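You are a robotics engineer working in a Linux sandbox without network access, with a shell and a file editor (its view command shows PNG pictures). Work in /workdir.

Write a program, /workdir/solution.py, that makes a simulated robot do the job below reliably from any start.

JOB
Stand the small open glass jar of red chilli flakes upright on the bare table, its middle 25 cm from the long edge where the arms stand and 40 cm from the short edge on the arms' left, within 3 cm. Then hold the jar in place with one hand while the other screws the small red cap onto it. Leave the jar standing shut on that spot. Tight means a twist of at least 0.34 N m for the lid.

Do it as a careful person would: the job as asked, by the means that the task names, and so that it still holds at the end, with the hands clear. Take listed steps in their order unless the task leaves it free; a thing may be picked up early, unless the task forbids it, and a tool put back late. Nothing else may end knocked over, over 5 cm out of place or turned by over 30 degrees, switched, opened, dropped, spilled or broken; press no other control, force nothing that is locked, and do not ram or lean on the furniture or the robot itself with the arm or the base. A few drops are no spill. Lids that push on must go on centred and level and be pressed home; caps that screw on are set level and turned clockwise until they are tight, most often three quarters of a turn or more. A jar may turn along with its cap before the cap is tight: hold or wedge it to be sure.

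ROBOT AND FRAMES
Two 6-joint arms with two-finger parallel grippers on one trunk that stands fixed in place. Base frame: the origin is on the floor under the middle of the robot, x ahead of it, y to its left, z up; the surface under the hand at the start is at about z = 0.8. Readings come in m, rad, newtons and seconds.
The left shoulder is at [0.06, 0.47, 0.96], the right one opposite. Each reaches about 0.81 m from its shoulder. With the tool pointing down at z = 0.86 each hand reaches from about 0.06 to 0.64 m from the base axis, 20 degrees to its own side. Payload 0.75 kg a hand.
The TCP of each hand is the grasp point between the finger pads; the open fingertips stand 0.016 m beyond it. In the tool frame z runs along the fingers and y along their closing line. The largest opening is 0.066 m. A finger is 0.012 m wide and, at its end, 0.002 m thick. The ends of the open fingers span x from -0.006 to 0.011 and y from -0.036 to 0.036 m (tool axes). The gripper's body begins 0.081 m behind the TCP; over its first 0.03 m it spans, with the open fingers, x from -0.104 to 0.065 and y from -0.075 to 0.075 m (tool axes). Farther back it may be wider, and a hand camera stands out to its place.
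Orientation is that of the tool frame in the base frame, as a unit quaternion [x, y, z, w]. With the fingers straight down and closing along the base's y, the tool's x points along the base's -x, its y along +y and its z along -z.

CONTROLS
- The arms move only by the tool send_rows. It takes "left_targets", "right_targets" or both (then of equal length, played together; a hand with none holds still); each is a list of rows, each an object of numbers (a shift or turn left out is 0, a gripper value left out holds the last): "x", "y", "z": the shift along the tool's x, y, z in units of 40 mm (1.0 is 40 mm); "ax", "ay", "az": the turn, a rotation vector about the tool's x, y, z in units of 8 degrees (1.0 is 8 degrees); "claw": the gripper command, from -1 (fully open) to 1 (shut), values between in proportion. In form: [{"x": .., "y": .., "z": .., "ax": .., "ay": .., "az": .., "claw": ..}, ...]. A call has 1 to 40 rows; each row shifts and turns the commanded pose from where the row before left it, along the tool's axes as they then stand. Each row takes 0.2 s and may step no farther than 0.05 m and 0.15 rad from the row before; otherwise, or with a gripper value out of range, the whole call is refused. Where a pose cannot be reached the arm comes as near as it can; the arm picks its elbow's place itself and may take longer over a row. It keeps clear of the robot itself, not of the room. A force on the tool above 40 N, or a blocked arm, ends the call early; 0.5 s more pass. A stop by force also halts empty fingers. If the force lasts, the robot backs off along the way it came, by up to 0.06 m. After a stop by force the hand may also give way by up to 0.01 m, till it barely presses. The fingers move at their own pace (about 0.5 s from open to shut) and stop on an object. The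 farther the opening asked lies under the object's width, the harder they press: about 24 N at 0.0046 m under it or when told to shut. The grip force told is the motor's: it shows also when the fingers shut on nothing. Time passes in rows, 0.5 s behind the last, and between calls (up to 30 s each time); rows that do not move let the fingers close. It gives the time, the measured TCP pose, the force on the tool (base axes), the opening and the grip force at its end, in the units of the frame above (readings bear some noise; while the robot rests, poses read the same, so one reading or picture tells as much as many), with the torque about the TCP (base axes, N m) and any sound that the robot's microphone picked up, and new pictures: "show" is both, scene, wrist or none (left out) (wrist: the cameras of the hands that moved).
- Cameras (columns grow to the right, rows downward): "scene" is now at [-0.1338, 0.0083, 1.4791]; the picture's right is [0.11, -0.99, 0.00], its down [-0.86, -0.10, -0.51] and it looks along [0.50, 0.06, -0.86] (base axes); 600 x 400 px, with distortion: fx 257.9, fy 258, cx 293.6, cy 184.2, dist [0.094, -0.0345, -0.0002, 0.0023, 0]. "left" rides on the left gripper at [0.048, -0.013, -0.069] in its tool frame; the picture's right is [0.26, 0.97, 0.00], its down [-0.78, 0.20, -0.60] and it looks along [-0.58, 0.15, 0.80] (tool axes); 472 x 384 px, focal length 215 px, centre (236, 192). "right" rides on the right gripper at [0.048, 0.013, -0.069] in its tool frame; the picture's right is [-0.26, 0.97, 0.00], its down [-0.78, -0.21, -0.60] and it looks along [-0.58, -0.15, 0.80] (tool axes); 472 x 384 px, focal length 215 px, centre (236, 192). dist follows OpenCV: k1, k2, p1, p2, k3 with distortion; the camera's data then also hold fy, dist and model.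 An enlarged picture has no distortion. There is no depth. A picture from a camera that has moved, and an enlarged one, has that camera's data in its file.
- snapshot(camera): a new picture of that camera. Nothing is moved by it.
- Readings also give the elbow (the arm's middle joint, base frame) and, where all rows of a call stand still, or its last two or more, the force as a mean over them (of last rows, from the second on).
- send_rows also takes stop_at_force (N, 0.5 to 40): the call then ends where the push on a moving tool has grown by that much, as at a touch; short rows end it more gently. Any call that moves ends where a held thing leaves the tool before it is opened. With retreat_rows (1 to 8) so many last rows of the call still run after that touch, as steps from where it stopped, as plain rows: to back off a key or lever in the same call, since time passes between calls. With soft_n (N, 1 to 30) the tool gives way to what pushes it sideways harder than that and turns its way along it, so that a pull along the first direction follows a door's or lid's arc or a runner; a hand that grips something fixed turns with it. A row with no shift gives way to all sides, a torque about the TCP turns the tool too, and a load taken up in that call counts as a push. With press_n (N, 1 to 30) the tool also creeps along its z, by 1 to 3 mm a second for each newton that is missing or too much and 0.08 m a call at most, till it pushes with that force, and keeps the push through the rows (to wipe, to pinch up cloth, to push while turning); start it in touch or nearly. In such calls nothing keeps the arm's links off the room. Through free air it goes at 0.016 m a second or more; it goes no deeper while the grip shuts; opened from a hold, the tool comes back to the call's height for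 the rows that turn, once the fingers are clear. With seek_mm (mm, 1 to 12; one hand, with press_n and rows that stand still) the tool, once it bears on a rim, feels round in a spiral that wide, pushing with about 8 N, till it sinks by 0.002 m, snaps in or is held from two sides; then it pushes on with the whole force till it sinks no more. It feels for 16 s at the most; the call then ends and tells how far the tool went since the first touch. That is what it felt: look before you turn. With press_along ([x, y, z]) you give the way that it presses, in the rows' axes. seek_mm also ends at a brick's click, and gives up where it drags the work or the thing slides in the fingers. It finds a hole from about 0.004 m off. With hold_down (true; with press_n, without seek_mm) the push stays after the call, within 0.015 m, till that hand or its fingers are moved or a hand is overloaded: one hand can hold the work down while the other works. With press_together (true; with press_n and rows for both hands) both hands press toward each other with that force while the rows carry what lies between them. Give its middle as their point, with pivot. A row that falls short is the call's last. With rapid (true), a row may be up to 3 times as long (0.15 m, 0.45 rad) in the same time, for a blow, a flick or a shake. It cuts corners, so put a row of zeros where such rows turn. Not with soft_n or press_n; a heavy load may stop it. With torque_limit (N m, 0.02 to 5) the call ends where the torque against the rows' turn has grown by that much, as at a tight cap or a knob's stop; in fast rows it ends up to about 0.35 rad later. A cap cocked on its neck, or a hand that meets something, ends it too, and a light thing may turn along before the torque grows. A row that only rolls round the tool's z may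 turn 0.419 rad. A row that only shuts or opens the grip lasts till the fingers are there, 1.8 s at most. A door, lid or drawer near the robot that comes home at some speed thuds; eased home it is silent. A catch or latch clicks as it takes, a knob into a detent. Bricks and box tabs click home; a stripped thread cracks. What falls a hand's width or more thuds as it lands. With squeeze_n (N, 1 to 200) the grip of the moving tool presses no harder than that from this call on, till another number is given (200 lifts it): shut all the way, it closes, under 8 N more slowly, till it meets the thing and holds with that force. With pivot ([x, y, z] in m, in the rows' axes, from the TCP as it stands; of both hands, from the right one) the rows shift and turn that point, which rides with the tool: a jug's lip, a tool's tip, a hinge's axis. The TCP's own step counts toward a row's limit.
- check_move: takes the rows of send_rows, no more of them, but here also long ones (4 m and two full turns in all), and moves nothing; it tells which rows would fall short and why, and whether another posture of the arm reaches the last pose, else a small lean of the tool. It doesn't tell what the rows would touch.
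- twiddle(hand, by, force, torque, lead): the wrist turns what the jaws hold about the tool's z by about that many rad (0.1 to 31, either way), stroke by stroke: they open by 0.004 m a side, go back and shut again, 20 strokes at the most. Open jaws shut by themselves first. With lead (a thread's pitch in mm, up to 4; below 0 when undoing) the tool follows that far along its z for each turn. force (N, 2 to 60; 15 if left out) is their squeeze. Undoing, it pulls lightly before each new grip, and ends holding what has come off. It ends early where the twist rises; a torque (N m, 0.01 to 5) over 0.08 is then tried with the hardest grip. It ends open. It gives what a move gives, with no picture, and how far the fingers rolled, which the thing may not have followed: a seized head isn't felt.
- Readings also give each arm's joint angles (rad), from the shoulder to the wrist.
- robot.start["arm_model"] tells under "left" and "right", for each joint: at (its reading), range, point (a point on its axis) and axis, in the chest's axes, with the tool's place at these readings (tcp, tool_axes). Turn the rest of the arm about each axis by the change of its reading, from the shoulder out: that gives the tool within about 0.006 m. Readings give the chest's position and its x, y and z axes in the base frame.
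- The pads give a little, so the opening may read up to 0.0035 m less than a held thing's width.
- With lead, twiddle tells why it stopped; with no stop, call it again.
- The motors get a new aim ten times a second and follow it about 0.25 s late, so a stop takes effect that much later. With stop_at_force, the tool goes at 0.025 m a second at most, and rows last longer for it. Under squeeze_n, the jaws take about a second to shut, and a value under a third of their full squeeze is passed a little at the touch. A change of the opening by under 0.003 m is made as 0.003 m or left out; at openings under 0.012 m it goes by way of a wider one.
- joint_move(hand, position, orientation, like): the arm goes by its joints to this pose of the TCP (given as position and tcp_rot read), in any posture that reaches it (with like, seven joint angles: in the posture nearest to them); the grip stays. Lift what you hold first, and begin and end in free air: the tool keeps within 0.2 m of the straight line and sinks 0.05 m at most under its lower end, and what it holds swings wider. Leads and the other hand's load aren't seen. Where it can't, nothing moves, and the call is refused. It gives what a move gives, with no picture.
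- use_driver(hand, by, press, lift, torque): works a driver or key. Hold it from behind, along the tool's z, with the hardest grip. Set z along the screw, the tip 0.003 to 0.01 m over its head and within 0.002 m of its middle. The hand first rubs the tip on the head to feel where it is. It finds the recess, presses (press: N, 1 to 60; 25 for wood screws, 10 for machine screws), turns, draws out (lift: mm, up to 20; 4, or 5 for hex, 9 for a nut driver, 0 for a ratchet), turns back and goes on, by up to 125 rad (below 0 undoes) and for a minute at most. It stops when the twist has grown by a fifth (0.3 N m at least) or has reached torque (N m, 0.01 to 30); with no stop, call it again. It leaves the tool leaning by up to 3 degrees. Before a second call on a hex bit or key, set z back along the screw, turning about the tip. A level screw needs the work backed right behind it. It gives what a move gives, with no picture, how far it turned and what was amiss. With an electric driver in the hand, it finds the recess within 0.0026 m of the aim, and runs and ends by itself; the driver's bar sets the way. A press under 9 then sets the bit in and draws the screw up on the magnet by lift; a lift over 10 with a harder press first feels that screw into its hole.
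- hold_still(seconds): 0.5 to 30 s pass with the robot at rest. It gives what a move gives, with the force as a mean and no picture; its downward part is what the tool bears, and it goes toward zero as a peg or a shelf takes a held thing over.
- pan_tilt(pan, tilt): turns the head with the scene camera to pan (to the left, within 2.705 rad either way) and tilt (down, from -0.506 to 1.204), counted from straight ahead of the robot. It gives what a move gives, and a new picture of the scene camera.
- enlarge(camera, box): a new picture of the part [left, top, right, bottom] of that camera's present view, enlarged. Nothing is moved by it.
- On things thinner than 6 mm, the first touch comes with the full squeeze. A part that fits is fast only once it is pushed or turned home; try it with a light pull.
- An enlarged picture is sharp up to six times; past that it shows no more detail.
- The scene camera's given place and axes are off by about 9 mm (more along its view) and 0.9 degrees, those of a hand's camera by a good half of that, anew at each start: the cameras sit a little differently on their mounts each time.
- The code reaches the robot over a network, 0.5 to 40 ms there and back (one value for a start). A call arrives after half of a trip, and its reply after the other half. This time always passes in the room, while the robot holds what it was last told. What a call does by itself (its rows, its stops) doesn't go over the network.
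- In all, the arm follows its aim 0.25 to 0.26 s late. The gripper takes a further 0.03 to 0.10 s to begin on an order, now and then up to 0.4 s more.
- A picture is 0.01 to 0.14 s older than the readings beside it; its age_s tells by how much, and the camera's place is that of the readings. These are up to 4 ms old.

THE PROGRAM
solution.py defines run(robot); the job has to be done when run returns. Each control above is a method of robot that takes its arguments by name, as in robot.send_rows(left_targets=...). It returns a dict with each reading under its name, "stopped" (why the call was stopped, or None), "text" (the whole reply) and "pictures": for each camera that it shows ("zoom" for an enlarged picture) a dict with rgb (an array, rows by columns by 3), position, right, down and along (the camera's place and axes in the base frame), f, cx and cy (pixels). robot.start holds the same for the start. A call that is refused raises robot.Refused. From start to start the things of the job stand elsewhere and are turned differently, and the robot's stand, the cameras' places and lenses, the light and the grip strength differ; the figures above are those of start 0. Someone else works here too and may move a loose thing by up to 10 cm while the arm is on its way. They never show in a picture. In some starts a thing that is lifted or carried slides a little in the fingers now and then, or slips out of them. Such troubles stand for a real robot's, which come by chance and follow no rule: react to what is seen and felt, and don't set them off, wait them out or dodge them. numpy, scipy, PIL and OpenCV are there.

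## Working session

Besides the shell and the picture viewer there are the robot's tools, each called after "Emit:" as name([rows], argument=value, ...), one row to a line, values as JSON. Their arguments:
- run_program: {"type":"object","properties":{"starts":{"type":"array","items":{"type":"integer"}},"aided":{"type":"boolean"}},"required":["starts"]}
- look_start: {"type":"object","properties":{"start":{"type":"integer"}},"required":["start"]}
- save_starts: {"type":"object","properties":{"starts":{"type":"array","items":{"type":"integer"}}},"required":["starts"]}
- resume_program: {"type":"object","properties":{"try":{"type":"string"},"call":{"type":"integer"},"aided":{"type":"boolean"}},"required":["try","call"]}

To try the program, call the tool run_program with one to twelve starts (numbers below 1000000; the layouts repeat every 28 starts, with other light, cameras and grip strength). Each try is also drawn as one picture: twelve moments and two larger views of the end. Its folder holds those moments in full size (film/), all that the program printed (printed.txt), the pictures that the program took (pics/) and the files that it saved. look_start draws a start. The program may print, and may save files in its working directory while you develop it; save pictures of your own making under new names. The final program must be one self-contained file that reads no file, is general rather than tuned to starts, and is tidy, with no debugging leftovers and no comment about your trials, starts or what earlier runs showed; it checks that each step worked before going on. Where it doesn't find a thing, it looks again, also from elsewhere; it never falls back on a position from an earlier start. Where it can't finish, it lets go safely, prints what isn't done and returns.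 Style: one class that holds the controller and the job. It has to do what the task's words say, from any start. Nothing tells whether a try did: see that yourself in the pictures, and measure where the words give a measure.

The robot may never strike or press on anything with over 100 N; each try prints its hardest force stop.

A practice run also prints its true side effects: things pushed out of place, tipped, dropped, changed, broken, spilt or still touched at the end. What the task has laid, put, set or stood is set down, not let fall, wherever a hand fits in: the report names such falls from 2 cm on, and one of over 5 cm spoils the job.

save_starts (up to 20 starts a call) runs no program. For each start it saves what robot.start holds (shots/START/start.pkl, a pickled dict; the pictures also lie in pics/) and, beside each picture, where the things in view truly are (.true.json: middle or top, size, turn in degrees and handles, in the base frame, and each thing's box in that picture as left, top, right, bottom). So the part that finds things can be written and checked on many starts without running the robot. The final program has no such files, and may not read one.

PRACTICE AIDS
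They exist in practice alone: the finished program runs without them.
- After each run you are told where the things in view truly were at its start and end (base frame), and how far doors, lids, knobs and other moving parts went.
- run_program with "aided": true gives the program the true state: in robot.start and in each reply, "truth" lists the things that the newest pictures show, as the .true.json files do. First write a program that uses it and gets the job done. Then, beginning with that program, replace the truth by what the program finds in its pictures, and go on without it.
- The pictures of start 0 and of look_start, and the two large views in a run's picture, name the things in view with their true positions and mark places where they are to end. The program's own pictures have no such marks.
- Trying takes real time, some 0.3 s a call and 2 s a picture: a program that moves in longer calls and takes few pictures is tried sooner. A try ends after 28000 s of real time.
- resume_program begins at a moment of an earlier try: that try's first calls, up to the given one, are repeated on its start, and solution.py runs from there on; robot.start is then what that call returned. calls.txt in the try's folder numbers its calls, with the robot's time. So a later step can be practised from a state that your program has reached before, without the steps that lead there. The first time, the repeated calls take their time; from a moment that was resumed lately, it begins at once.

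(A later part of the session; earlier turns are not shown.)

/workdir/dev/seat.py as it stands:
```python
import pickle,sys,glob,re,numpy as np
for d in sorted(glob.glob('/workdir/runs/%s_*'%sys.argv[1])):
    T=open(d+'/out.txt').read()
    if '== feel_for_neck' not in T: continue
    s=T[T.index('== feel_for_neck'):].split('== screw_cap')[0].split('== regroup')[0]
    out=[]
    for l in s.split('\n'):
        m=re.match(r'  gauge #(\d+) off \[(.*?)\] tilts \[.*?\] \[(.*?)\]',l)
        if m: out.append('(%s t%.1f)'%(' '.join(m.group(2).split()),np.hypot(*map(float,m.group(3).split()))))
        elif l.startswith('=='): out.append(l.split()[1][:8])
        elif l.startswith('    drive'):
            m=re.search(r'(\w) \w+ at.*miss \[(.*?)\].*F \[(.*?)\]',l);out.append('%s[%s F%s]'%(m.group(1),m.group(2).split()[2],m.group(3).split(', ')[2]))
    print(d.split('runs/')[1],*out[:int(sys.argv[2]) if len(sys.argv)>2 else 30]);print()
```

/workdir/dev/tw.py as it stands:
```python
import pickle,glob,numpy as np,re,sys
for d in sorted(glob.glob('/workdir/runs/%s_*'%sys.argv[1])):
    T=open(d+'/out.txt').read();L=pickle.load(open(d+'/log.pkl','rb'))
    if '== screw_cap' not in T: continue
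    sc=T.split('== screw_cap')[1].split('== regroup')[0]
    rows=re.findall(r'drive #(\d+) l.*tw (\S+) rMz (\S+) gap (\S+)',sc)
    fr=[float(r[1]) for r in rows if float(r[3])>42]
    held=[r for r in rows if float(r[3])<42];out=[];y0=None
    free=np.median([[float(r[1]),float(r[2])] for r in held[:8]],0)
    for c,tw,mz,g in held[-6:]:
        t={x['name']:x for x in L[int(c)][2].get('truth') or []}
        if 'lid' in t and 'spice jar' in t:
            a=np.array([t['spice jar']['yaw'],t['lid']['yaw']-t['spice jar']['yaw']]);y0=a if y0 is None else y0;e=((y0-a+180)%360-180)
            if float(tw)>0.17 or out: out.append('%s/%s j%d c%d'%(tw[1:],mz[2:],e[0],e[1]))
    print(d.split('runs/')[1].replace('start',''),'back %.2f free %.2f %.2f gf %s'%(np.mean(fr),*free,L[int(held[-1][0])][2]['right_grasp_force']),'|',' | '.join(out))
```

```bash
cd /workdir; cp dev/main.py dev/old/main_e.py; python3 dev/summ.py 032 | cut -c1-330; python3 dev/seat.py 032 26; python3 dev/tw.py 032
```

```text
41 t236 off [-6. 12.] goalerr [ 3. -2.] lidz 45 bowl 0 gauges 8 settles 1 strokes 4 tw ['0.10', '0.06', '0.06', '0.43', '0.51'] setdowns 2
42 t244 off [4. 3.] goalerr [-2. -6.] lidz 45 bowl 0 gauges 8 settles 1 strokes 4 tw ['0.08', '0.08', '0.31', '0.45', '0.49'] setdowns 2 #48 lid slid 6(z25,t2)
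43 t258 off [-1.  8.] goalerr [8. 5.] lidz 45 bowl 0 gauges 8 settles 1 strokes 4 tw ['0.09', '0.26', '0.34', '0.45', '0.53'] setdowns 2
44 t335 off [-1. 16.] goalerr [-1.  4.] lidz 45 bowl 0 gauges 7 settles 1 strokes 4 tw ['0.09', '0.06', '0.40', '0.47', '0.54'] setdowns 4 #60 jar slid 36(z58,t1) #94 jar slid 5(z142,t2) #111 jar slid 37(z50,t1) #143 jar slid 4(z81,t3) Setback: the jar has slid in the fingers. Setback: the jar has slid in the fingers.
45 t276 off [-1.  5.] goalerr [-1.  4.] lidz 45 bowl 0 gauges 5 settles 1 strokes 4 tw ['0.17', '0.26', '0.33', '0.45', '0.52'] setdowns 3 #66 jar slid 4(z140,t3) #69 jar slid 5(z51,t2) #82 jar slid 34(z50,t1) Setback: the jar has slid in the fingers.
46 t252 off [-6.  6.] goalerr [-3. -4.] lidz 45 bowl 0 gauges 7 settles 1 strokes 4 tw ['0.11', '0.12', '0.07', '0.13', '0.49'] setdowns 2
47 t236 off [-3.  6.] goalerr [ 2. -3.] lidz 45 bowl 0 gauges 8 settles 1 strokes 4 tw ['0.09', '0.10', '0.11', '0.44', '0.50'] setdowns 2
48 t259 off [-1. -5.] goalerr [ 7. -9.] lidz 45 bowl 0 gauges 16 settles 1 strokes 4 tw ['0.08', '0.40', '0.39', '0.44', '0.54'] setdowns 2
49 t248 off [-15.  10.] goalerr [ 8. -1.] lidz 45 bowl 0 gauges 6 settles 1 strokes 4 tw ['0.08', '0.09', '0.10', '0.09', '0.51'] setdowns 2
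50 t257 off [-5.  1.] goalerr [5. 0.] lidz 45 bowl 0 gauges 12 settles 1 strokes 4 tw ['0.11', '0.13', '0.08', '0.15', '0.49'] setdowns 2
51 t253 off [-8.  4.] goalerr [-0. -2.] lidz 45 bowl 0 gauges 11 settles 1 strokes 4 tw ['0.11', '0.42', '0.37', '0.45', '0.54'] setdowns 2
52 t267 off [-7.  9.] goalerr [ 1. -3.] lidz 45 bowl 0 gauges 8 settles 1 strokes 4 tw ['0.09', '0.05', '0.40', '0.42', '0.45'] setdowns 3 #77 jar slid 32(z50,t0) Setback: the jar has slid in the fingers.
032_start41 feel_for l[-0.7 F-3.4] (0.2 0.3 -3.4 t0.9) l[-5. F6.3] (1.2 -0.7 -9.5 t1.0) l[-2.5 F6.2] (0.6 -0.3 -10.6 t1.1) l[-1.1 F10.6] (0.2 -0.7 -11.6 t1.0) let_cap_ (0. -0.5 -11.7 t0.9)

032_start42 feel_for l[-3.8 F2.4] (1.6 -0.8 -0.4 t0.5) l[0.1 F-2.4] (-0.7 0.7 -4. t1.7) l[-1. F1.7] (-0.2 -0.6 -11.6 t0.9) let_cap_ (-0.3 -0.8 -11.6 t0.1)

032_start43 feel_for l[-3.2 F8.6] (1.9 -1.4 -0.9 t0.3) l[0.5 F0.2] (-0.5 0.4 -4.9 t1.4) l[-1. F2.5] (0. -0.9 -11.5 t0.6) let_cap_ (-0. -0.8 -11.7 t0.6)

032_start44 feel_for l[-3.4 F-0.8] (1.3 -1.1 -0.8 t0.3) l[0.5 F-3.4] (-0.4 0.2 -4.5 t1.1) l[-1.1 F-2.0] (-0.1 -0.9 -11.6 t0.6) let_cap_ (0.7 0.5 -12. t1.2)

032_start45 feel_for l[2.3 F-5.3] (0.1 0.5 -6.6 t1.2) l[-2.1 F5.4] (0.6 -0.7 -12. t1.0) let_cap_ (0.2 -0.7 -11.8 t0.8)

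032_start46 feel_for l[-3.2 F3.6] (1.5 -2.1 -0.5 t0.1) l[-3.5 F8.4] (0.9 -1. -0.8 t0.8) l[2.5 F4.9] (-0.2 0.8 -6.6 t1.7) l[-1. F2.7] (0.1 -1.2 -11.6 t1.1) let_cap_ (-0.3 -0.9 -11.7 t0.8)

032_start47 feel_for l[-0.4 F-2.7] (0.7 -0.4 -3.6 t0.4) l[-1.4 F5.4] (0.2 -0.5 -11.7 t1.5) let_cap_ (0.3 -0.5 -11.7 t1.5)

032_start48 feel_for l[-3.7 F1.0] (2.9 -2.7 -0.6 t0.2) lift_cap l[-1. F-2.6] (3. -2.7 8.7 t1.3) l[-0.8 F-4.7] (0.5 -1.2 13.1 t0.6) l[1.1 F7.3] (-1. -0.5 3.1 t0.9) l[0.3 F-4.2] (0.1 1.1 3.1 t0.9) l[-0.1 F0.1] (0.6 -0.1 3.4 t0.7) l[-0.1 F-3.2] (-0.8 0.8 3.6 t0.9) feel_for l[-2.7 F5.9] (0.8 -0.7 -1.6 t0.8) l[0.1 F-0.3] (-0.3 0.3 -4.1 t1.3) l[-1.4 F3.8] (-0.2 -1.1 -11.5 t0.9) let_cap_ (-0.3 -1. -11.8 t0.8)

032_start49 feel_for l[-1.3 F1.2] (0.8 0.1 -3.2 t0.8) l[-1. F0.4] (0.1 -0.8 -11.7 t1.1) let_cap_ (-0.1 -0.7 -11.9 t0.7)

032_start50 feel_for l[-5.1 F5.8] (1.7 -1.2 0.2 t0.1) l[-3.4 F2.6] (-0.2 0.4 -0.4 t1.1) l[-2.2 F-1.9] (0.5 -1.2 -2.3 t0.6) l[-1.6 F-2.1] (-0.2 1. -2.2 t1.2) l[-1.7 F1.2] (0.7 -0.8 -2.4 t0.8) l[-1.7 F2.8] (-0.6 0.9 -2.6 t1.3) l[-0.3 F3.5] (0.8 -1.3 -3.6 t0.8) l[-5. F3.4] (-0.5 0.8 -8.2 t1.9) l[-1.6 F2.2] (0.4 -1. -11.3 t0.9) let_cap_ (0.3 -0.8 -11.4 t0.6)

032_start51 feel_for l[-3.2 F0.5] (1.2 -0.8 -0.6 t0.4) l[-2.4 F3.5] (-0.5 0.9 -1.9 t0.7) l[-0.2 F4.1] (0.7 -0.7 -4.1 t0.0) l[-3.3 F4.8] (0.6 -0.9 -9.8 t0.4) l[-1.3 F10.4] (0.2 -0.7 -11.6 t1.1) let_cap_ (0.2 -0.7 -11.6 t1.4)

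032_start52 feel_for l[-0.3 F2.3] (0.1 -0.1 -4.8 t0.8) l[-1.2 F1.3] (0.7 -0.8 -11.8 t0.9) let_cap_ (0.6 -0.7 -11.8 t0.7)

032_41 back -0.03 free 0.08 0.01 gf 32.6 | .43/.27 j0 c42 | .51/.35 j0 c45
032_42 back -0.01 free 0.07 0.01 gf 24.6 | .31/.33 j0 c27 | .45/.28 j0 c29 | .49/.33 j0 c31
032_43 back -0.02 free 0.11 -0.06 gf 32.9 | .26/.26 j0 c21 | .34/.25 j0 c24 | .45/.35 j0 c27 | .53/.35 j0 c30
032_44 back -0.02 free 0.10 0.00 gf 28.7 | .40/.35 j0 c41 | .47/.34 j0 c43 | .54/.43 j0 c45
032_45 back -0.01 free 0.07 -0.04 gf 28.1 | .26/.18 j0 c4 | .33/.31 j0 c8 | .45/.33 j0 c11 | .52/.40 j0 c14
032_46 back 0.00 free 0.09 0.03 gf 29.3 | .49/.23 j0 c57
032_47 back -0.02 free 0.08 -0.05 gf 32.5 | .44/.22 j0 c56 | .50/.28 j0 c59
032_48 back -0.03 free 0.08 0.04 gf 31.8 | .40/.19 j0 c27 | .39/.30 j0 c28 | .44/.30 j2 c29 | .54/.37 j2 c31
032_49 back 0.01 free 0.11 0.02 gf 33.3 | .51/.34 j-1 c73
032_50 back -0.01 free 0.08 0.04 gf 32.8 | .49/.26 j0 c56
032_51 back -0.01 free 0.08 -0.03 gf 30.3 | .42/.30 j2 c25 | .37/.29 j5 c25 | .45/.33 j5 c27 | .54/.41 j6 c28
032_52 back -0.01 free 0.07 0.01 gf 26.2 | .40/.26 j0 c42 | .42/.26 j1 c43 | .45/.32 j2 c44
```

```bash
cd /workdir; python3 - <<'E'
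import ast,re
s=open('dev/main.py').read();t=ast.parse(s)
names=set()
for n in ast.walk(t):
    if isinstance(n,ast.FunctionDef): names.add(n.name)
for n in t.body:
    if isinstance(n,ast.Assign):
        for x in ast.walk(n.targets[0]):
            if isinstance(x,ast.Name): names.add(x.id)
    if isinstance(n,(ast.Import,ast.ImportFrom)):
        for a in n.names: names.add(a.asname or a.name)
print('used once:',[n for n in sorted(names) if len(re.findall(r'\b'+n+r'\b',s))<2])
for f in ast.walk(t):
    if isinstance(f,ast.FunctionDef):
        st={x.id for x in ast.walk(f) if isinstance(x,ast.Name) and isinstance(x.ctx,ast.Store)}|{a.arg for a in f.args.args}
        ld={x.id for x in ast.walk(f) if isinstance(x,ast.Name) and isinstance(x.ctx,ast.Load)}
        u=st-ld-{'_'}
        if u: print(f.name,u)
print([ (i+1) for i,l in enumerate(s.split('\n')) if len(l)>120 or l!=l.rstrip()])
E
sed -n 1,50p dev/main.py; sed -n 505,610p dev/main.py
```

```text
used once: ['__init__', 'run']
confirm {'self'}
[]
"""Stands a spice jar on a measured spot of the table and screws its cap on.

The right hand moves and holds the jar, the left hand brings and turns the cap. The arms' readings are
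a few degrees off, so the hand cameras are first placed on the table's grain to learn those errors.
"""
from types import SimpleNamespace

import cv2
import numpy as np
from scipy.ndimage import gaussian_filter1d, grey_closing, grey_opening, median_filter
from scipy.spatial.transform import Rotation

HANDS = ("left", "right")
JOINTS = [0, 1, 3, 4, 5, 6]
WAIST, SHOULDER, ELBOW, FOREARM, WRIST, ROLL = range(6)
AHEAD, LEFT, UP = np.eye(3)
QUARTER = np.array([[0, -1], [1, 0]])
REDNESS = np.float32([1, -1.5, 0.5])
SETBACKS = (RuntimeError, ValueError, cv2.error)

TABLE_Z = 0.8
FROM_NEAR_EDGE, FROM_LEFT_EDGE, TOLERANCE = 0.25, 0.40, 0.03
TIGHT = 0.34
OPEN = 0.066
PICK_PITCH, HOLD_PITCH = np.radians([60, 12])
PICK_HEIGHT, HOLD_HEIGHT, CAP_HEIGHT = 0.05, 0.062, 0.0185
HALF_STROKE = 0.75
SEATED, HOME = -0.011, -0.014
BOWL_RADIUS, BOWL_FLOOR, BOWL_RIM = 0.075, TABLE_Z + 0.008, TABLE_Z + 0.068

# How far each joint typically sags under its aim and is held back by friction, and how far the sag may go.
SAG, FRICTION, MOST_SAG = 1e-3 * np.array([[0, -18, -6, 0, 0, 0], [2.5, 20, 9, 2, 4.5, 6], [12, 30, 30, 15, 20, 20]])

# How far a thing may be from where it is expected: sideways, in height and in tilt.
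STANDING, SLID, LOOSE = (0.01, 0.003, 0.002), (0.005, 0.006, 0.002), (0.005, 0.006, 0.1)

# Rings of (radius, height) over the middle of the foot span what looks red; a label is (radius, from, to).
# Support is the share of the outline that has to show, detail the size of print that is no outline.
# A thing is carried at hover over the table, and the hand may turn by lean to bring it upright.
CAP = dict(name="cap", hand="left", width=0.039, height=0.018, red_height=0.011, support=0.4, detail=0.0,
           hover=0.018, lean=0.1, in_hand=LOOSE, label=None,
           rings=[(0.0195, 0.0), (0.0187, 0.0163), (0.0176, 0.018)])
JAR = dict(name="jar", hand="right", width=0.043, height=0.1, red_height=0.063, support=0.17, detail=0.003,
           hover=0.038, lean=0.0, in_hand=SLID, label=(0.0217, 0.0095, 0.057),
           rings=[(0.018, 0.0025), (0.0208, 0.0043), (0.0208, 0.0715), (0.0188, 0.0726)])

# Points that fill the open gripper, from boxes of x, y and z in mm of the tool frame.
GRIPPER = 1e-3 * np.vstack([
    np.stack(np.meshgrid(*[np.linspace(low, high, 9) for low, high in box]), -1).reshape(-1, 3) for box in (
        ((-8, 14), (-38, 38), (-10, 16)), ((-18, 22), (-48, 48), (-35, -10)), ((-28, 28), (-58, 58), (-75, -35)),
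            q[FOREARM] = free[FOREARM] = 0
        elif goal[2, 2] < -0.9:
            q[FOREARM], q[WRIST] = 0, 1.5
        for turning in (0.3, 0.02):
            weight = np.array([1, 1, 1, turning, turning, 0 if flat else turning])
            for _ in range(60):
                T, J = self.forward(hand, q + offsets, True)
                J, gap = J * weight[:, None] * free, pose_gap(shifted(goal, -height * UP), T) * weight
                step = np.linalg.solve(J.T @ J + (1e-6 + 0.1 * gap @ gap) * np.eye(6), J.T @ gap)
                q = np.clip(q + step, low, high)
                if np.abs(step).max() < 1e-5:
                    break
            free[ELBOW] = q[ELBOW] > low[ELBOW]
        return q

    # Motion

    def send(self, hand, aim, pace=None):
        """Moves the joints' aim along a line in joint space, or outright without a pace; False if it was stopped."""
        last, end = self.forward(hand, self.aim[hand]), self.forward(hand, aim)
        wrist_straightens = np.abs(np.linspace(self.aim[hand][WRIST], aim[WRIST])).min() < 0.12
        if pace is None or wrist_straightens:
            reply = self.call("joint_move", hand=hand, position=end[:3, 3].tolist(), like=np.insert(aim, 2, 0).tolist(),
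                              orientation=Rotation.from_matrix(end[:3, :3]).as_quat().tolist())
        else:
            gap, rows = pose_gap(end, last), []
            count = np.ceil(max(np.linalg.norm(gap[:3]) / pace, np.linalg.norm(gap[3:]) / 0.12,
                                np.abs(aim - self.aim[hand]).max() / 0.12, 1))
            for q in np.linspace(self.aim[hand], aim, min(int(count), 40) + 1)[1:]:
                pose = self.forward(hand, q)
                step, last = np.linalg.inv(last) @ pose, pose
                values = np.r_[step[:3, 3] / 0.04, rotvec(step[:3, :3]) / np.radians(8)]
                rows.append(dict(zip(("x", "y", "z", "ax", "ay", "az"), map(float, values))))
            reply = self.call("send_rows", **{hand + "_targets": rows})
        arrived = not reply["stopped"] and "out of reach" not in reply["text"]
        self.aim[hand] = aim if arrived else self.joints(hand)
        return arrived

    def drive(self, hand, target, pace=0.02, touching=False):
        """Takes the joints to target, aiming past it by the sag and friction that are learnt in free air."""
        start, sag, friction = self.joints(hand), self.sag[hand], self.friction[hand]
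        side = np.sign(target - start) * (np.abs(target - start) > [0.001, 0.003, 0.003, 0.002, 0.002, 0.004])
        target = np.where(side, target, start)
        aim = target + sag + side * friction
        if touching and self.pressing[hand]:
            aim = np.where(side, aim, self.aim[hand])
        arrived, self.pressing[hand] = self.send(hand, aim, pace), touching
        self.check_grasp(self.things[hand])
        if arrived and not touching:
            miss = np.clip(target - self.joints(hand), -0.015, 0.015)
            self.sag[hand] = np.clip(sag + 0.5 * miss, SAG - MOST_SAG, SAG + MOST_SAG)
            self.friction[hand] = np.clip(friction + 0.15 * side * miss, 0.7 * FRICTION, 1.4 * FRICTION)
        return arrived

    def go(self, hand, goal, pace=0.02, within=None, touching=False):
        """Moves the true tool to goal and, given limits, settles it within them."""
        flat, stops = hand == "right" and goal[2, 2] > -0.97, 0
        for _ in range(6):
            target = self.solve(hand, goal, flat)
            if not self.drive(hand, target, pace, touching):
                stops += 1
                if stops == 4:
                    raise RuntimeError(f"the {hand} arm is held up")
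            elif within is None or is_within(pose_gap(self.tool(hand, target), self.tool(hand)), within):
                return

    def ease(self, shift, touching=False):
        """A small shift of the left fingertips by the fewest joints, which is the most exact."""
        q = self.joints("left")
        _, J = jacobian(lambda q: place(self.tool("left", q), CAP_HEIGHT * UP), q)
        q[[WAIST, SHOULDER, WRIST]] += np.linalg.solve(J[:, [WAIST, SHOULDER, WRIST]], shift)
        self.drive("left", q, 0.004, touching)

    def grip(self, hand, gap):
        """Opens or shuts the fingers to gap; an arm that presses goes slack first, so that it doesn't jump."""
        self.things[hand].grasp = None
        if self.pressing[hand]:
            self.pressing[hand] = False
            self.send(hand, self.joints(hand) + self.sag[hand], 0.01)
        rows = [{"claw": float(np.clip(1 - 2 * gap / OPEN, -1, 1))}]
        for _ in range(3):
            if not self.call("send_rows", **{hand + "_targets": rows})["stopped"]:
                return self.state[hand + "_finger_gap"]
        raise RuntimeError(f"the {hand} fingers are held up")

    def check_grasp(self, thing):
        if thing.grasp is not None and self.state[thing.hand + "_finger_gap"] < 0.025:
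            thing.grasp = None
            raise RuntimeError(f"the {thing.name} slipped out of the fingers")

    def withdraw(self, hand):
        """Opens the hand, lifts it clear and parks it out of the scene camera's way."""
        park = hand_pose([0.33, 0.94 * self.shoulder[hand][1], 1.14], 0)
        if self.state[hand + "_finger_gap"] < OPEN - 0.004:
            self.grip(hand, OPEN)
        T = self.tool(hand)
        if T[2, 3] < 0.935:
            self.go(hand, shifted(T, (0.945 - T[2, 3]) * UP), 0.01)
        if T[2, 3] < 0.98:
            self.go(hand, shifted(T, (1.0 - T[2, 3]) * UP - 0.05 * level(self.bearing(hand, T[:3, 3]))))
        if apart(T[:3, 3], park[:3, 3]) > 0.03:
            self.go(hand, park, 0.035)
            self.send(hand, self.aim[hand])

    # Seeing
```

```bash
cd /workdir; ls; wc -l dev/main.py dev/foot.py solution.py; sed -n 1,330p dev/main.py
```

```text
dev
o.png
pics
runs
shots
solution.py
start0
  1180 dev/main.py
    94 dev/foot.py
  1274 solution.py
  2548 total
"""Stands a spice jar on a measured spot of the table and screws its cap on.

The right hand moves and holds the jar, the left hand brings and turns the cap. The arms' readings are
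a few degrees off, so the hand cameras are first placed on the table's grain to learn those errors.
"""
from types import SimpleNamespace

import cv2
import numpy as np
from scipy.ndimage import gaussian_filter1d, grey_closing, grey_opening, median_filter
from scipy.spatial.transform import Rotation

HANDS = ("left", "right")
JOINTS = [0, 1, 3, 4, 5, 6]
WAIST, SHOULDER, ELBOW, FOREARM, WRIST, ROLL = range(6)
AHEAD, LEFT, UP = np.eye(3)
QUARTER = np.array([[0, -1], [1, 0]])
REDNESS = np.float32([1, -1.5, 0.5])
SETBACKS = (RuntimeError, ValueError, cv2.error)

TABLE_Z = 0.8
FROM_NEAR_EDGE, FROM_LEFT_EDGE, TOLERANCE = 0.25, 0.40, 0.03
TIGHT = 0.34
OPEN = 0.066
PICK_PITCH, HOLD_PITCH = np.radians([60, 12])
PICK_HEIGHT, HOLD_HEIGHT, CAP_HEIGHT = 0.05, 0.062, 0.0185
HALF_STROKE = 0.75
SEATED, HOME = -0.011, -0.014
BOWL_RADIUS, BOWL_FLOOR, BOWL_RIM = 0.075, TABLE_Z + 0.008, TABLE_Z + 0.068

# How far each joint typically sags under its aim and is held back by friction, and how far the sag may go.
SAG, FRICTION, MOST_SAG = 1e-3 * np.array([[0, -18, -6, 0, 0, 0], [2.5, 20, 9, 2, 4.5, 6], [12, 30, 30, 15, 20, 20]])

# How far a thing may be from where it is expected: sideways, in height and in tilt.
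STANDING, SLID, LOOSE = (0.01, 0.003, 0.002), (0.005, 0.006, 0.002), (0.005, 0.006, 0.1)

# Rings of (radius, height) over the middle of the foot span what looks red; a label is (radius, from, to).
# Support is the share of the outline that has to show, detail the size of print that is no outline.
# A thing is carried at hover over the table, and the hand may turn by lean to bring it upright.
CAP = dict(name="cap", hand="left", width=0.039, height=0.018, red_height=0.011, support=0.4, detail=0.0,
           hover=0.018, lean=0.1, in_hand=LOOSE, label=None,
           rings=[(0.0195, 0.0), (0.0187, 0.0163), (0.0176, 0.018)])
JAR = dict(name="jar", hand="right", width=0.043, height=0.1, red_height=0.063, support=0.17, detail=0.003,
           hover=0.038, lean=0.0, in_hand=SLID, label=(0.0217, 0.0095, 0.057),
           rings=[(0.018, 0.0025), (0.0208, 0.0043), (0.0208, 0.0715), (0.0188, 0.0726)])

# Points that fill the open gripper, from boxes of x, y and z in mm of the tool frame.
GRIPPER = 1e-3 * np.vstack([
    np.stack(np.meshgrid(*[np.linspace(low, high, 9) for low, high in box]), -1).reshape(-1, 3) for box in (
        ((-8, 14), (-38, 38), (-10, 16)), ((-18, 22), (-48, 48), (-35, -10)), ((-28, 28), (-58, 58), (-75, -35)),
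        ((-22, 28), (-76, 76), (-100, -75)), ((38, 63), (-26, 26), (-93, -70)), ((-40, 18), (-22, 22), (-140, -100)),
        ((-20, 20), (-30, 30), (-260, -140)), ((-117, -40), (-22, 22), (-138, -95)))])


# Geometry

def turn(vector):
    return cv2.Rodrigues(np.asarray(vector, float))[0]


def rotvec(R):
    return Rotation.from_matrix(R).as_rotvec()


def unit(v):
    return v / np.linalg.norm(v, axis=-1, keepdims=True)


def frame(R, t):
    T = np.eye(4)
    T[:3, :3], T[:3, 3] = R, t
    return T


def upright(position):
    return frame(np.eye(3), position)


def nudge(x):
    return frame(turn(x[:3]), x[3:6])


def shifted(T, offset):
    return frame(T[:3, :3], T[:3, 3] + offset)


def place(T, points):
    return points @ T[:3, :3].T + T[:3, 3]


def level(heading):
    return np.array([np.cos(heading), np.sin(heading), 0.0])


def on_table(point):
    return np.array([point[0], point[1], TABLE_Z])


def apart(a, b):
    """Distance between two points as seen from above."""
    return np.hypot(a[0] - b[0], a[1] - b[1])


def tilt(T, axis=UP):
    return np.arccos(min(T[:3, 2] @ axis, 1))


def heading_of(T):
    """The heading of a tool pose, as hand_pose takes it."""
    return np.arctan2(-T[0, 1], T[1, 1])


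def hand_pose(position, heading, pitch=np.pi / 2):
    """Tool pose with a level closing line, fingers along heading and pitched down."""
    y, z = level(heading + np.pi / 2), np.cos(pitch) * level(heading) - np.sin(pitch) * UP
    return frame(np.stack([np.cross(y, z), y, z], 1), position)


def pose_gap(goal, T):
    return np.r_[goal[:3, 3] - T[:3, 3], rotvec(goal[:3, :3] @ T[:3, :3].T)]


def is_within(gap, limits):
    """Whether a pose gap keeps to limits for the sideways distance, the height and the angle."""
    return np.all(np.array([np.linalg.norm(gap[:2]), abs(gap[2]), np.linalg.norm(gap[3:])]) <= limits)


def jacobian(function, x, step=1e-5):
    y = function(x)
    return y, np.stack([(function(x + step * e) - y) / step for e in np.eye(len(x))], -1)


def clearance(T, centre, radius, top):
    """Room between the gripper at T and an upright cylinder."""
    points = place(T, GRIPPER)
    return np.maximum(apart(points.T, centre) - radius, points[:, 2] - top).min()


# Pictures

def as_view(picture, pose=None):
    """A picture with its camera, which stands at pose if that is known better than it is read."""
    K = np.array([[picture["f"], 0, picture["cx"] - 0.5],
                  [0, picture.get("fy", picture["f"]), picture["cy"] - 0.5], [0, 0, 1]])
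    if pose is None:
        axes = np.stack([picture["right"], picture["down"], picture["along"]], 1)
        pose = frame(Rotation.from_matrix(axes).as_matrix(), picture["position"])
    return SimpleNamespace(rgb=picture["rgb"].astype(np.float32), K=K, pose=pose)


def project(K, pose, points):
    p = (points - pose[:3, 3]) @ pose[:3, :3] @ K.T
    return p[..., :2] / np.maximum(p[..., 2:], 1e-3)


def in_picture(view, pixels):
    return ((pixels > 3) & (pixels < np.array(view.rgb.shape[1::-1]) - 4)).all(-1)


def rays(K, pose, pixels):
    return np.concatenate([pixels, np.ones_like(pixels[..., :1])], -1) @ np.linalg.inv(K).T @ pose[:3, :3].T


def on_level(K, pose, pixels, z=TABLE_Z):
    d = rays(K, pose, pixels)
    return pose[:3, 3] + d * (z - pose[2, 3]) / np.minimum(d[..., 2:], -1e-3)


def sample(image, pixels):
    pixels = np.clip(pixels, -1e4, 1e4).astype(np.float32)
    return cv2.remap(image, pixels[..., 0], pixels[..., 1], cv2.INTER_LINEAR)


def grain(rgb):
    """Band-passed brightness and warmth: the wood's pattern without the lighting."""
    g = np.log(rgb + 8)
    g = np.stack([g.mean(-1), g[..., 0] - g[..., 2]], -1)
    return cv2.GaussianBlur(g, (0, 0), 1.2) - cv2.GaussianBlur(g, (0, 0), 7)


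def match_grain(seen, view, table, search, half=16):
    """Pairs patches of a hand picture with the table mosaic: pixels, mosaic pixels, weights."""
    h, w = seen.shape[:2]
    grid = np.stack(np.meshgrid(np.arange(w), np.arange(h)), -1)
    expected = sample(table.rgb, project(table.K, table.pose, on_level(view.K, view.pose, grid)))
    usable = (expected.min(-1) > 0) & (unit(rays(view.K, view.pose, grid))[..., 2] < -0.15)
    usable = cv2.erode(usable.astype(np.uint8), np.ones((2 * half + 5,) * 2, np.uint8))
    expected = cv2.copyMakeBorder(np.clip(grain(expected), -0.15, 0.15), *[search] * 4, cv2.BORDER_CONSTANT)
    found = []
    for y in range(half, h - half, half):
        for x in range(half, w - half, half):
            patch = seen[y - half:y + half + 1, x - half:x + half + 1]
            if not usable[y, x] or not 0.006 < patch[..., 0].std() < 0.09:
                continue
            window = expected[y - half:y + half + 1 + 2 * search, x - half:x + half + 1 + 2 * search]
            score = cv2.matchTemplate(window, np.clip(patch, -0.15, 0.15), cv2.TM_CCOEFF_NORMED)
            _, best, _, (i, j) = cv2.minMaxLoc(score)
            if best < 0.5 or min(i, j) == 0 or max(i, j) == 2 * search:
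                continue
            n = score[j - 1:j + 2, i - 1:i + 2]
            slope = np.array([n[1, 2] - n[1, 0], n[2, 1] - n[0, 1]]) / 2
            skew = (n[2, 2] + n[0, 0] - n[0, 2] - n[2, 0]) / 4
            bend = -np.array([[n[1, 2] + n[1, 0] - 2 * best, skew], [skew, n[2, 1] + n[0, 1] - 2 * best]])
            sharp, axes = np.linalg.eigh(bend)
            if sharp[0] > 1e-4:
                peak = np.array([x + i, y + j]) - search + np.clip(np.linalg.solve(bend, slope), -1, 1)
                found.append([x, y, *peak, *((axes * np.sqrt(sharp / sharp[1])) @ axes.T).ravel()])
    found = np.array(found).reshape(-1, 8)
    source = project(table.K, table.pose, on_level(view.K, view.pose, found[:, 2:4]))
    return found[:, :2], source, found[:, 4:].reshape(-1, 2, 2)


def register(view, table, search):
    """Lays a hand picture on the table mosaic; gives the pairs that agree, or None."""
    seen, start, x = grain(view.rgb), view.pose, np.zeros(6)
    prior = np.diag([0.1 ** -2] * 3 + [0.03 ** -2] * 3)
    random = np.random.default_rng(0)

    def miss(x):
        return np.einsum("nij,nj->ni", weights, project(view.K, start @ nudge(x), points) - pixels)

    for reach, spread in ((search, 3.0), (8, 1.2), (3, 0.6)):
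        pixels, source, weights = match_grain(seen, SimpleNamespace(K=view.K, pose=start @ nudge(x)), table, reach)
        if len(pixels) < 12:
            return None
        points = on_level(table.K, table.pose, source)
        if reach == search:
            r, J = jacobian(miss, x)
            guesses = []
            for _ in range(400):
                k = random.choice(len(r), 3, replace=False)
                A = J[k].reshape(-1, 6)
                guesses.append(-np.linalg.solve(A.T @ A + 4 * prior, A.T @ r[k].ravel()))
            x = max(guesses, key=lambda g: np.exp(-((r + J @ g) ** 2).sum(1) / 18).sum())
        for _ in range(6):
            r, J = jacobian(miss, x)
            w = (spread / (spread ** 2 + (r ** 2).sum(1))) ** 2
            x = x - np.linalg.solve(np.einsum("n,nij,nik->jk", w, J, J) + prior,
                                    np.einsum("n,nij,ni->j", w, J, r) + prior @ x)
    good = np.linalg.norm(miss(x), axis=1) < 0.8
    if good.sum() < 25 or good.mean() < 0.6:
        return None
    keep = np.flatnonzero(good)[np.linspace(0, good.sum() - 1, min(80, good.sum())).astype(int)]
    return pixels[keep], source[keep], weights[keep]


def straight_steps(table, inward, offsets, stations):
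    """Brightness steps over parallel lines on the table's level, at the slant that shows them sharpest.

    Gives each line's step, and the lines as a point on each and their common normal.
    """
    along, best = np.cross(UP, inward), None
    middles = offsets[:, None] * inward + stations.mean() * along + TABLE_Z * UP
    for slant in np.arange(-0.08, 0.081, 0.004):
        points = middles[:, None] + (stations - stations.mean())[:, None] * (along + slant * inward)
        light = cv2.blur(np.log(sample(table.rgb, project(table.K, table.pose, points)).mean(-1) + 8), (5, 1))
        sharpness = (np.median(np.abs(light[2:] - light[:-2]), axis=1) ** 2).sum()
        if best is None or sharpness > best[0]:
            best = sharpness, light, slant
    light = median_filter(best[1], (11, 1))
    return np.median(light[4:] - light[:-4], axis=1), middles[2:-2], unit(inward - best[2] * along)


def find_goal(table):
    """The spot that the job names, measured from the table's edges; None if they don't show."""
    steps, points, near_normal = straight_steps(table, AHEAD, np.arange(0.12, 0.42, 0.001),
                                                np.arange(-0.3, 0.4, 0.002))
    # The near edge has the front of the board under it, which ends in a second step; seams have none.
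    paired = [steps[k] * np.abs(steps[k - 25:k - 12]).max() for k in range(25, len(steps))]
    near = points[25 + np.argmax(paired)]
    steps, points, left_normal = straight_steps(table, -LEFT, np.arange(-0.68, -0.3, 0.001),
                                                near[0] + np.arange(0.03, 0.27, 0.002))
    left = points[np.argmax(np.abs(steps))]
    if max(paired) < 0.008 or np.abs(steps).max() < 0.025:
        return None
    return np.linalg.solve([near_normal, left_normal, UP],
                           [near @ near_normal + FROM_NEAR_EDGE, left @ left_normal + FROM_LEFT_EDGE, TABLE_Z])


def find_bowl(view, step=0.002):
    """The middle of the pale bowl, or None."""
    grid = np.stack(np.meshgrid(np.arange(0.15, 0.72, step), np.arange(-0.55, 0.45, step), BOWL_RIM), -1)[:, :, 0]
    pale = np.log(sample(view.rgb, project(view.K, view.pose, grid)).min(-1) + 8)
    radius = np.hypot(*np.meshgrid(*[np.arange(-46, 47) * step] * 2)) - BOWL_RADIUS
    inner, outer = (np.abs(radius - middle) < 0.004 for middle in (-0.005, 0.006))
    score = cv2.filter2D(pale, -1, inner / inner.sum() - outer / outer.sum())
    return on_table(grid[np.unravel_index(score.argmax(), score.shape)]) if score.max() > 0.45 else None


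def red_places(view, thing):
    """Where the thing would stand, for each red patch of about its size."""
    red = (view.rgb @ REDNESS > 0.3 * (view.rgb[..., 0] + 20)).astype(np.uint8)
    _, _, stats, middles = cv2.connectedComponentsWithStats(cv2.morphologyEx(red, cv2.MORPH_OPEN, np.ones((3, 3))))
    points = on_level(view.K, view.pose, middles[1:], TABLE_Z + thing.red_height)
    areas = stats[1:, cv2.CC_STAT_AREA] * ((points - view.pose[:3, 3]) @ view.pose[:3, 2] / view.K[0, 0]) ** 2
    return [on_table(p) for p, area in zip(points, areas) if 4e-4 < area < 3.5e-3 and np.hypot(*p[:2]) < 0.85]


def ring(radius, height, count=72):
    angle = np.arange(count) * 2 * np.pi / count
    return np.stack([radius * np.cos(angle), radius * np.sin(angle), np.full(count, height)], 1)


def silhouette(rings, pose, view, count=90):
    """Evenly spaced points on the outline of a stack of rings, and its outward directions in the picture."""
    points = np.vstack([ring(*r) for r in rings])
    pixels = project(view.K, view.pose, place(pose, points))
    hull = cv2.convexHull(pixels.astype(np.float32), returnPoints=False).ravel()
    hull = np.r_[hull, hull[0]]
    steps = np.diff(pixels[hull], axis=0)
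    along = np.r_[0, np.cumsum(np.linalg.norm(steps, axis=1))]
    at = (np.arange(count) + 0.5) * along[-1] / count
    normals = unit(steps[np.searchsorted(along, at) - 1] @ QUARTER)
    return np.stack([np.interp(at, along, c) for c in points[hull].T], 1), normals


def outline(thing, pose, view):
    """Points at which the thing's red or its label's white ends, the directions outward, and which are white."""
    points, normals = silhouette(thing.rings, pose, view)
    if not thing.label:
        return points, normals, np.zeros(len(points), bool)
    radius, low, high = thing.label
    eye = place(np.linalg.inv(pose), view.pose[:3, 3])
    sight = points - eye
    a, b = (sight[:, :2] ** 2).sum(1), sight[:, :2] @ eye[:2]
    entry = eye[2] + sight[:, 2] * (-b - np.sqrt(np.maximum(b * b - a * (eye[:2] @ eye[:2] - radius ** 2), 0))) / a
    bare = (entry < low - 0.002) | (entry > high + 0.002)
    parts = [(points[bare], normals[bare])]
    for height, inward in ((low, UP), (high, -UP)):
        edge = ring(radius, height)
```

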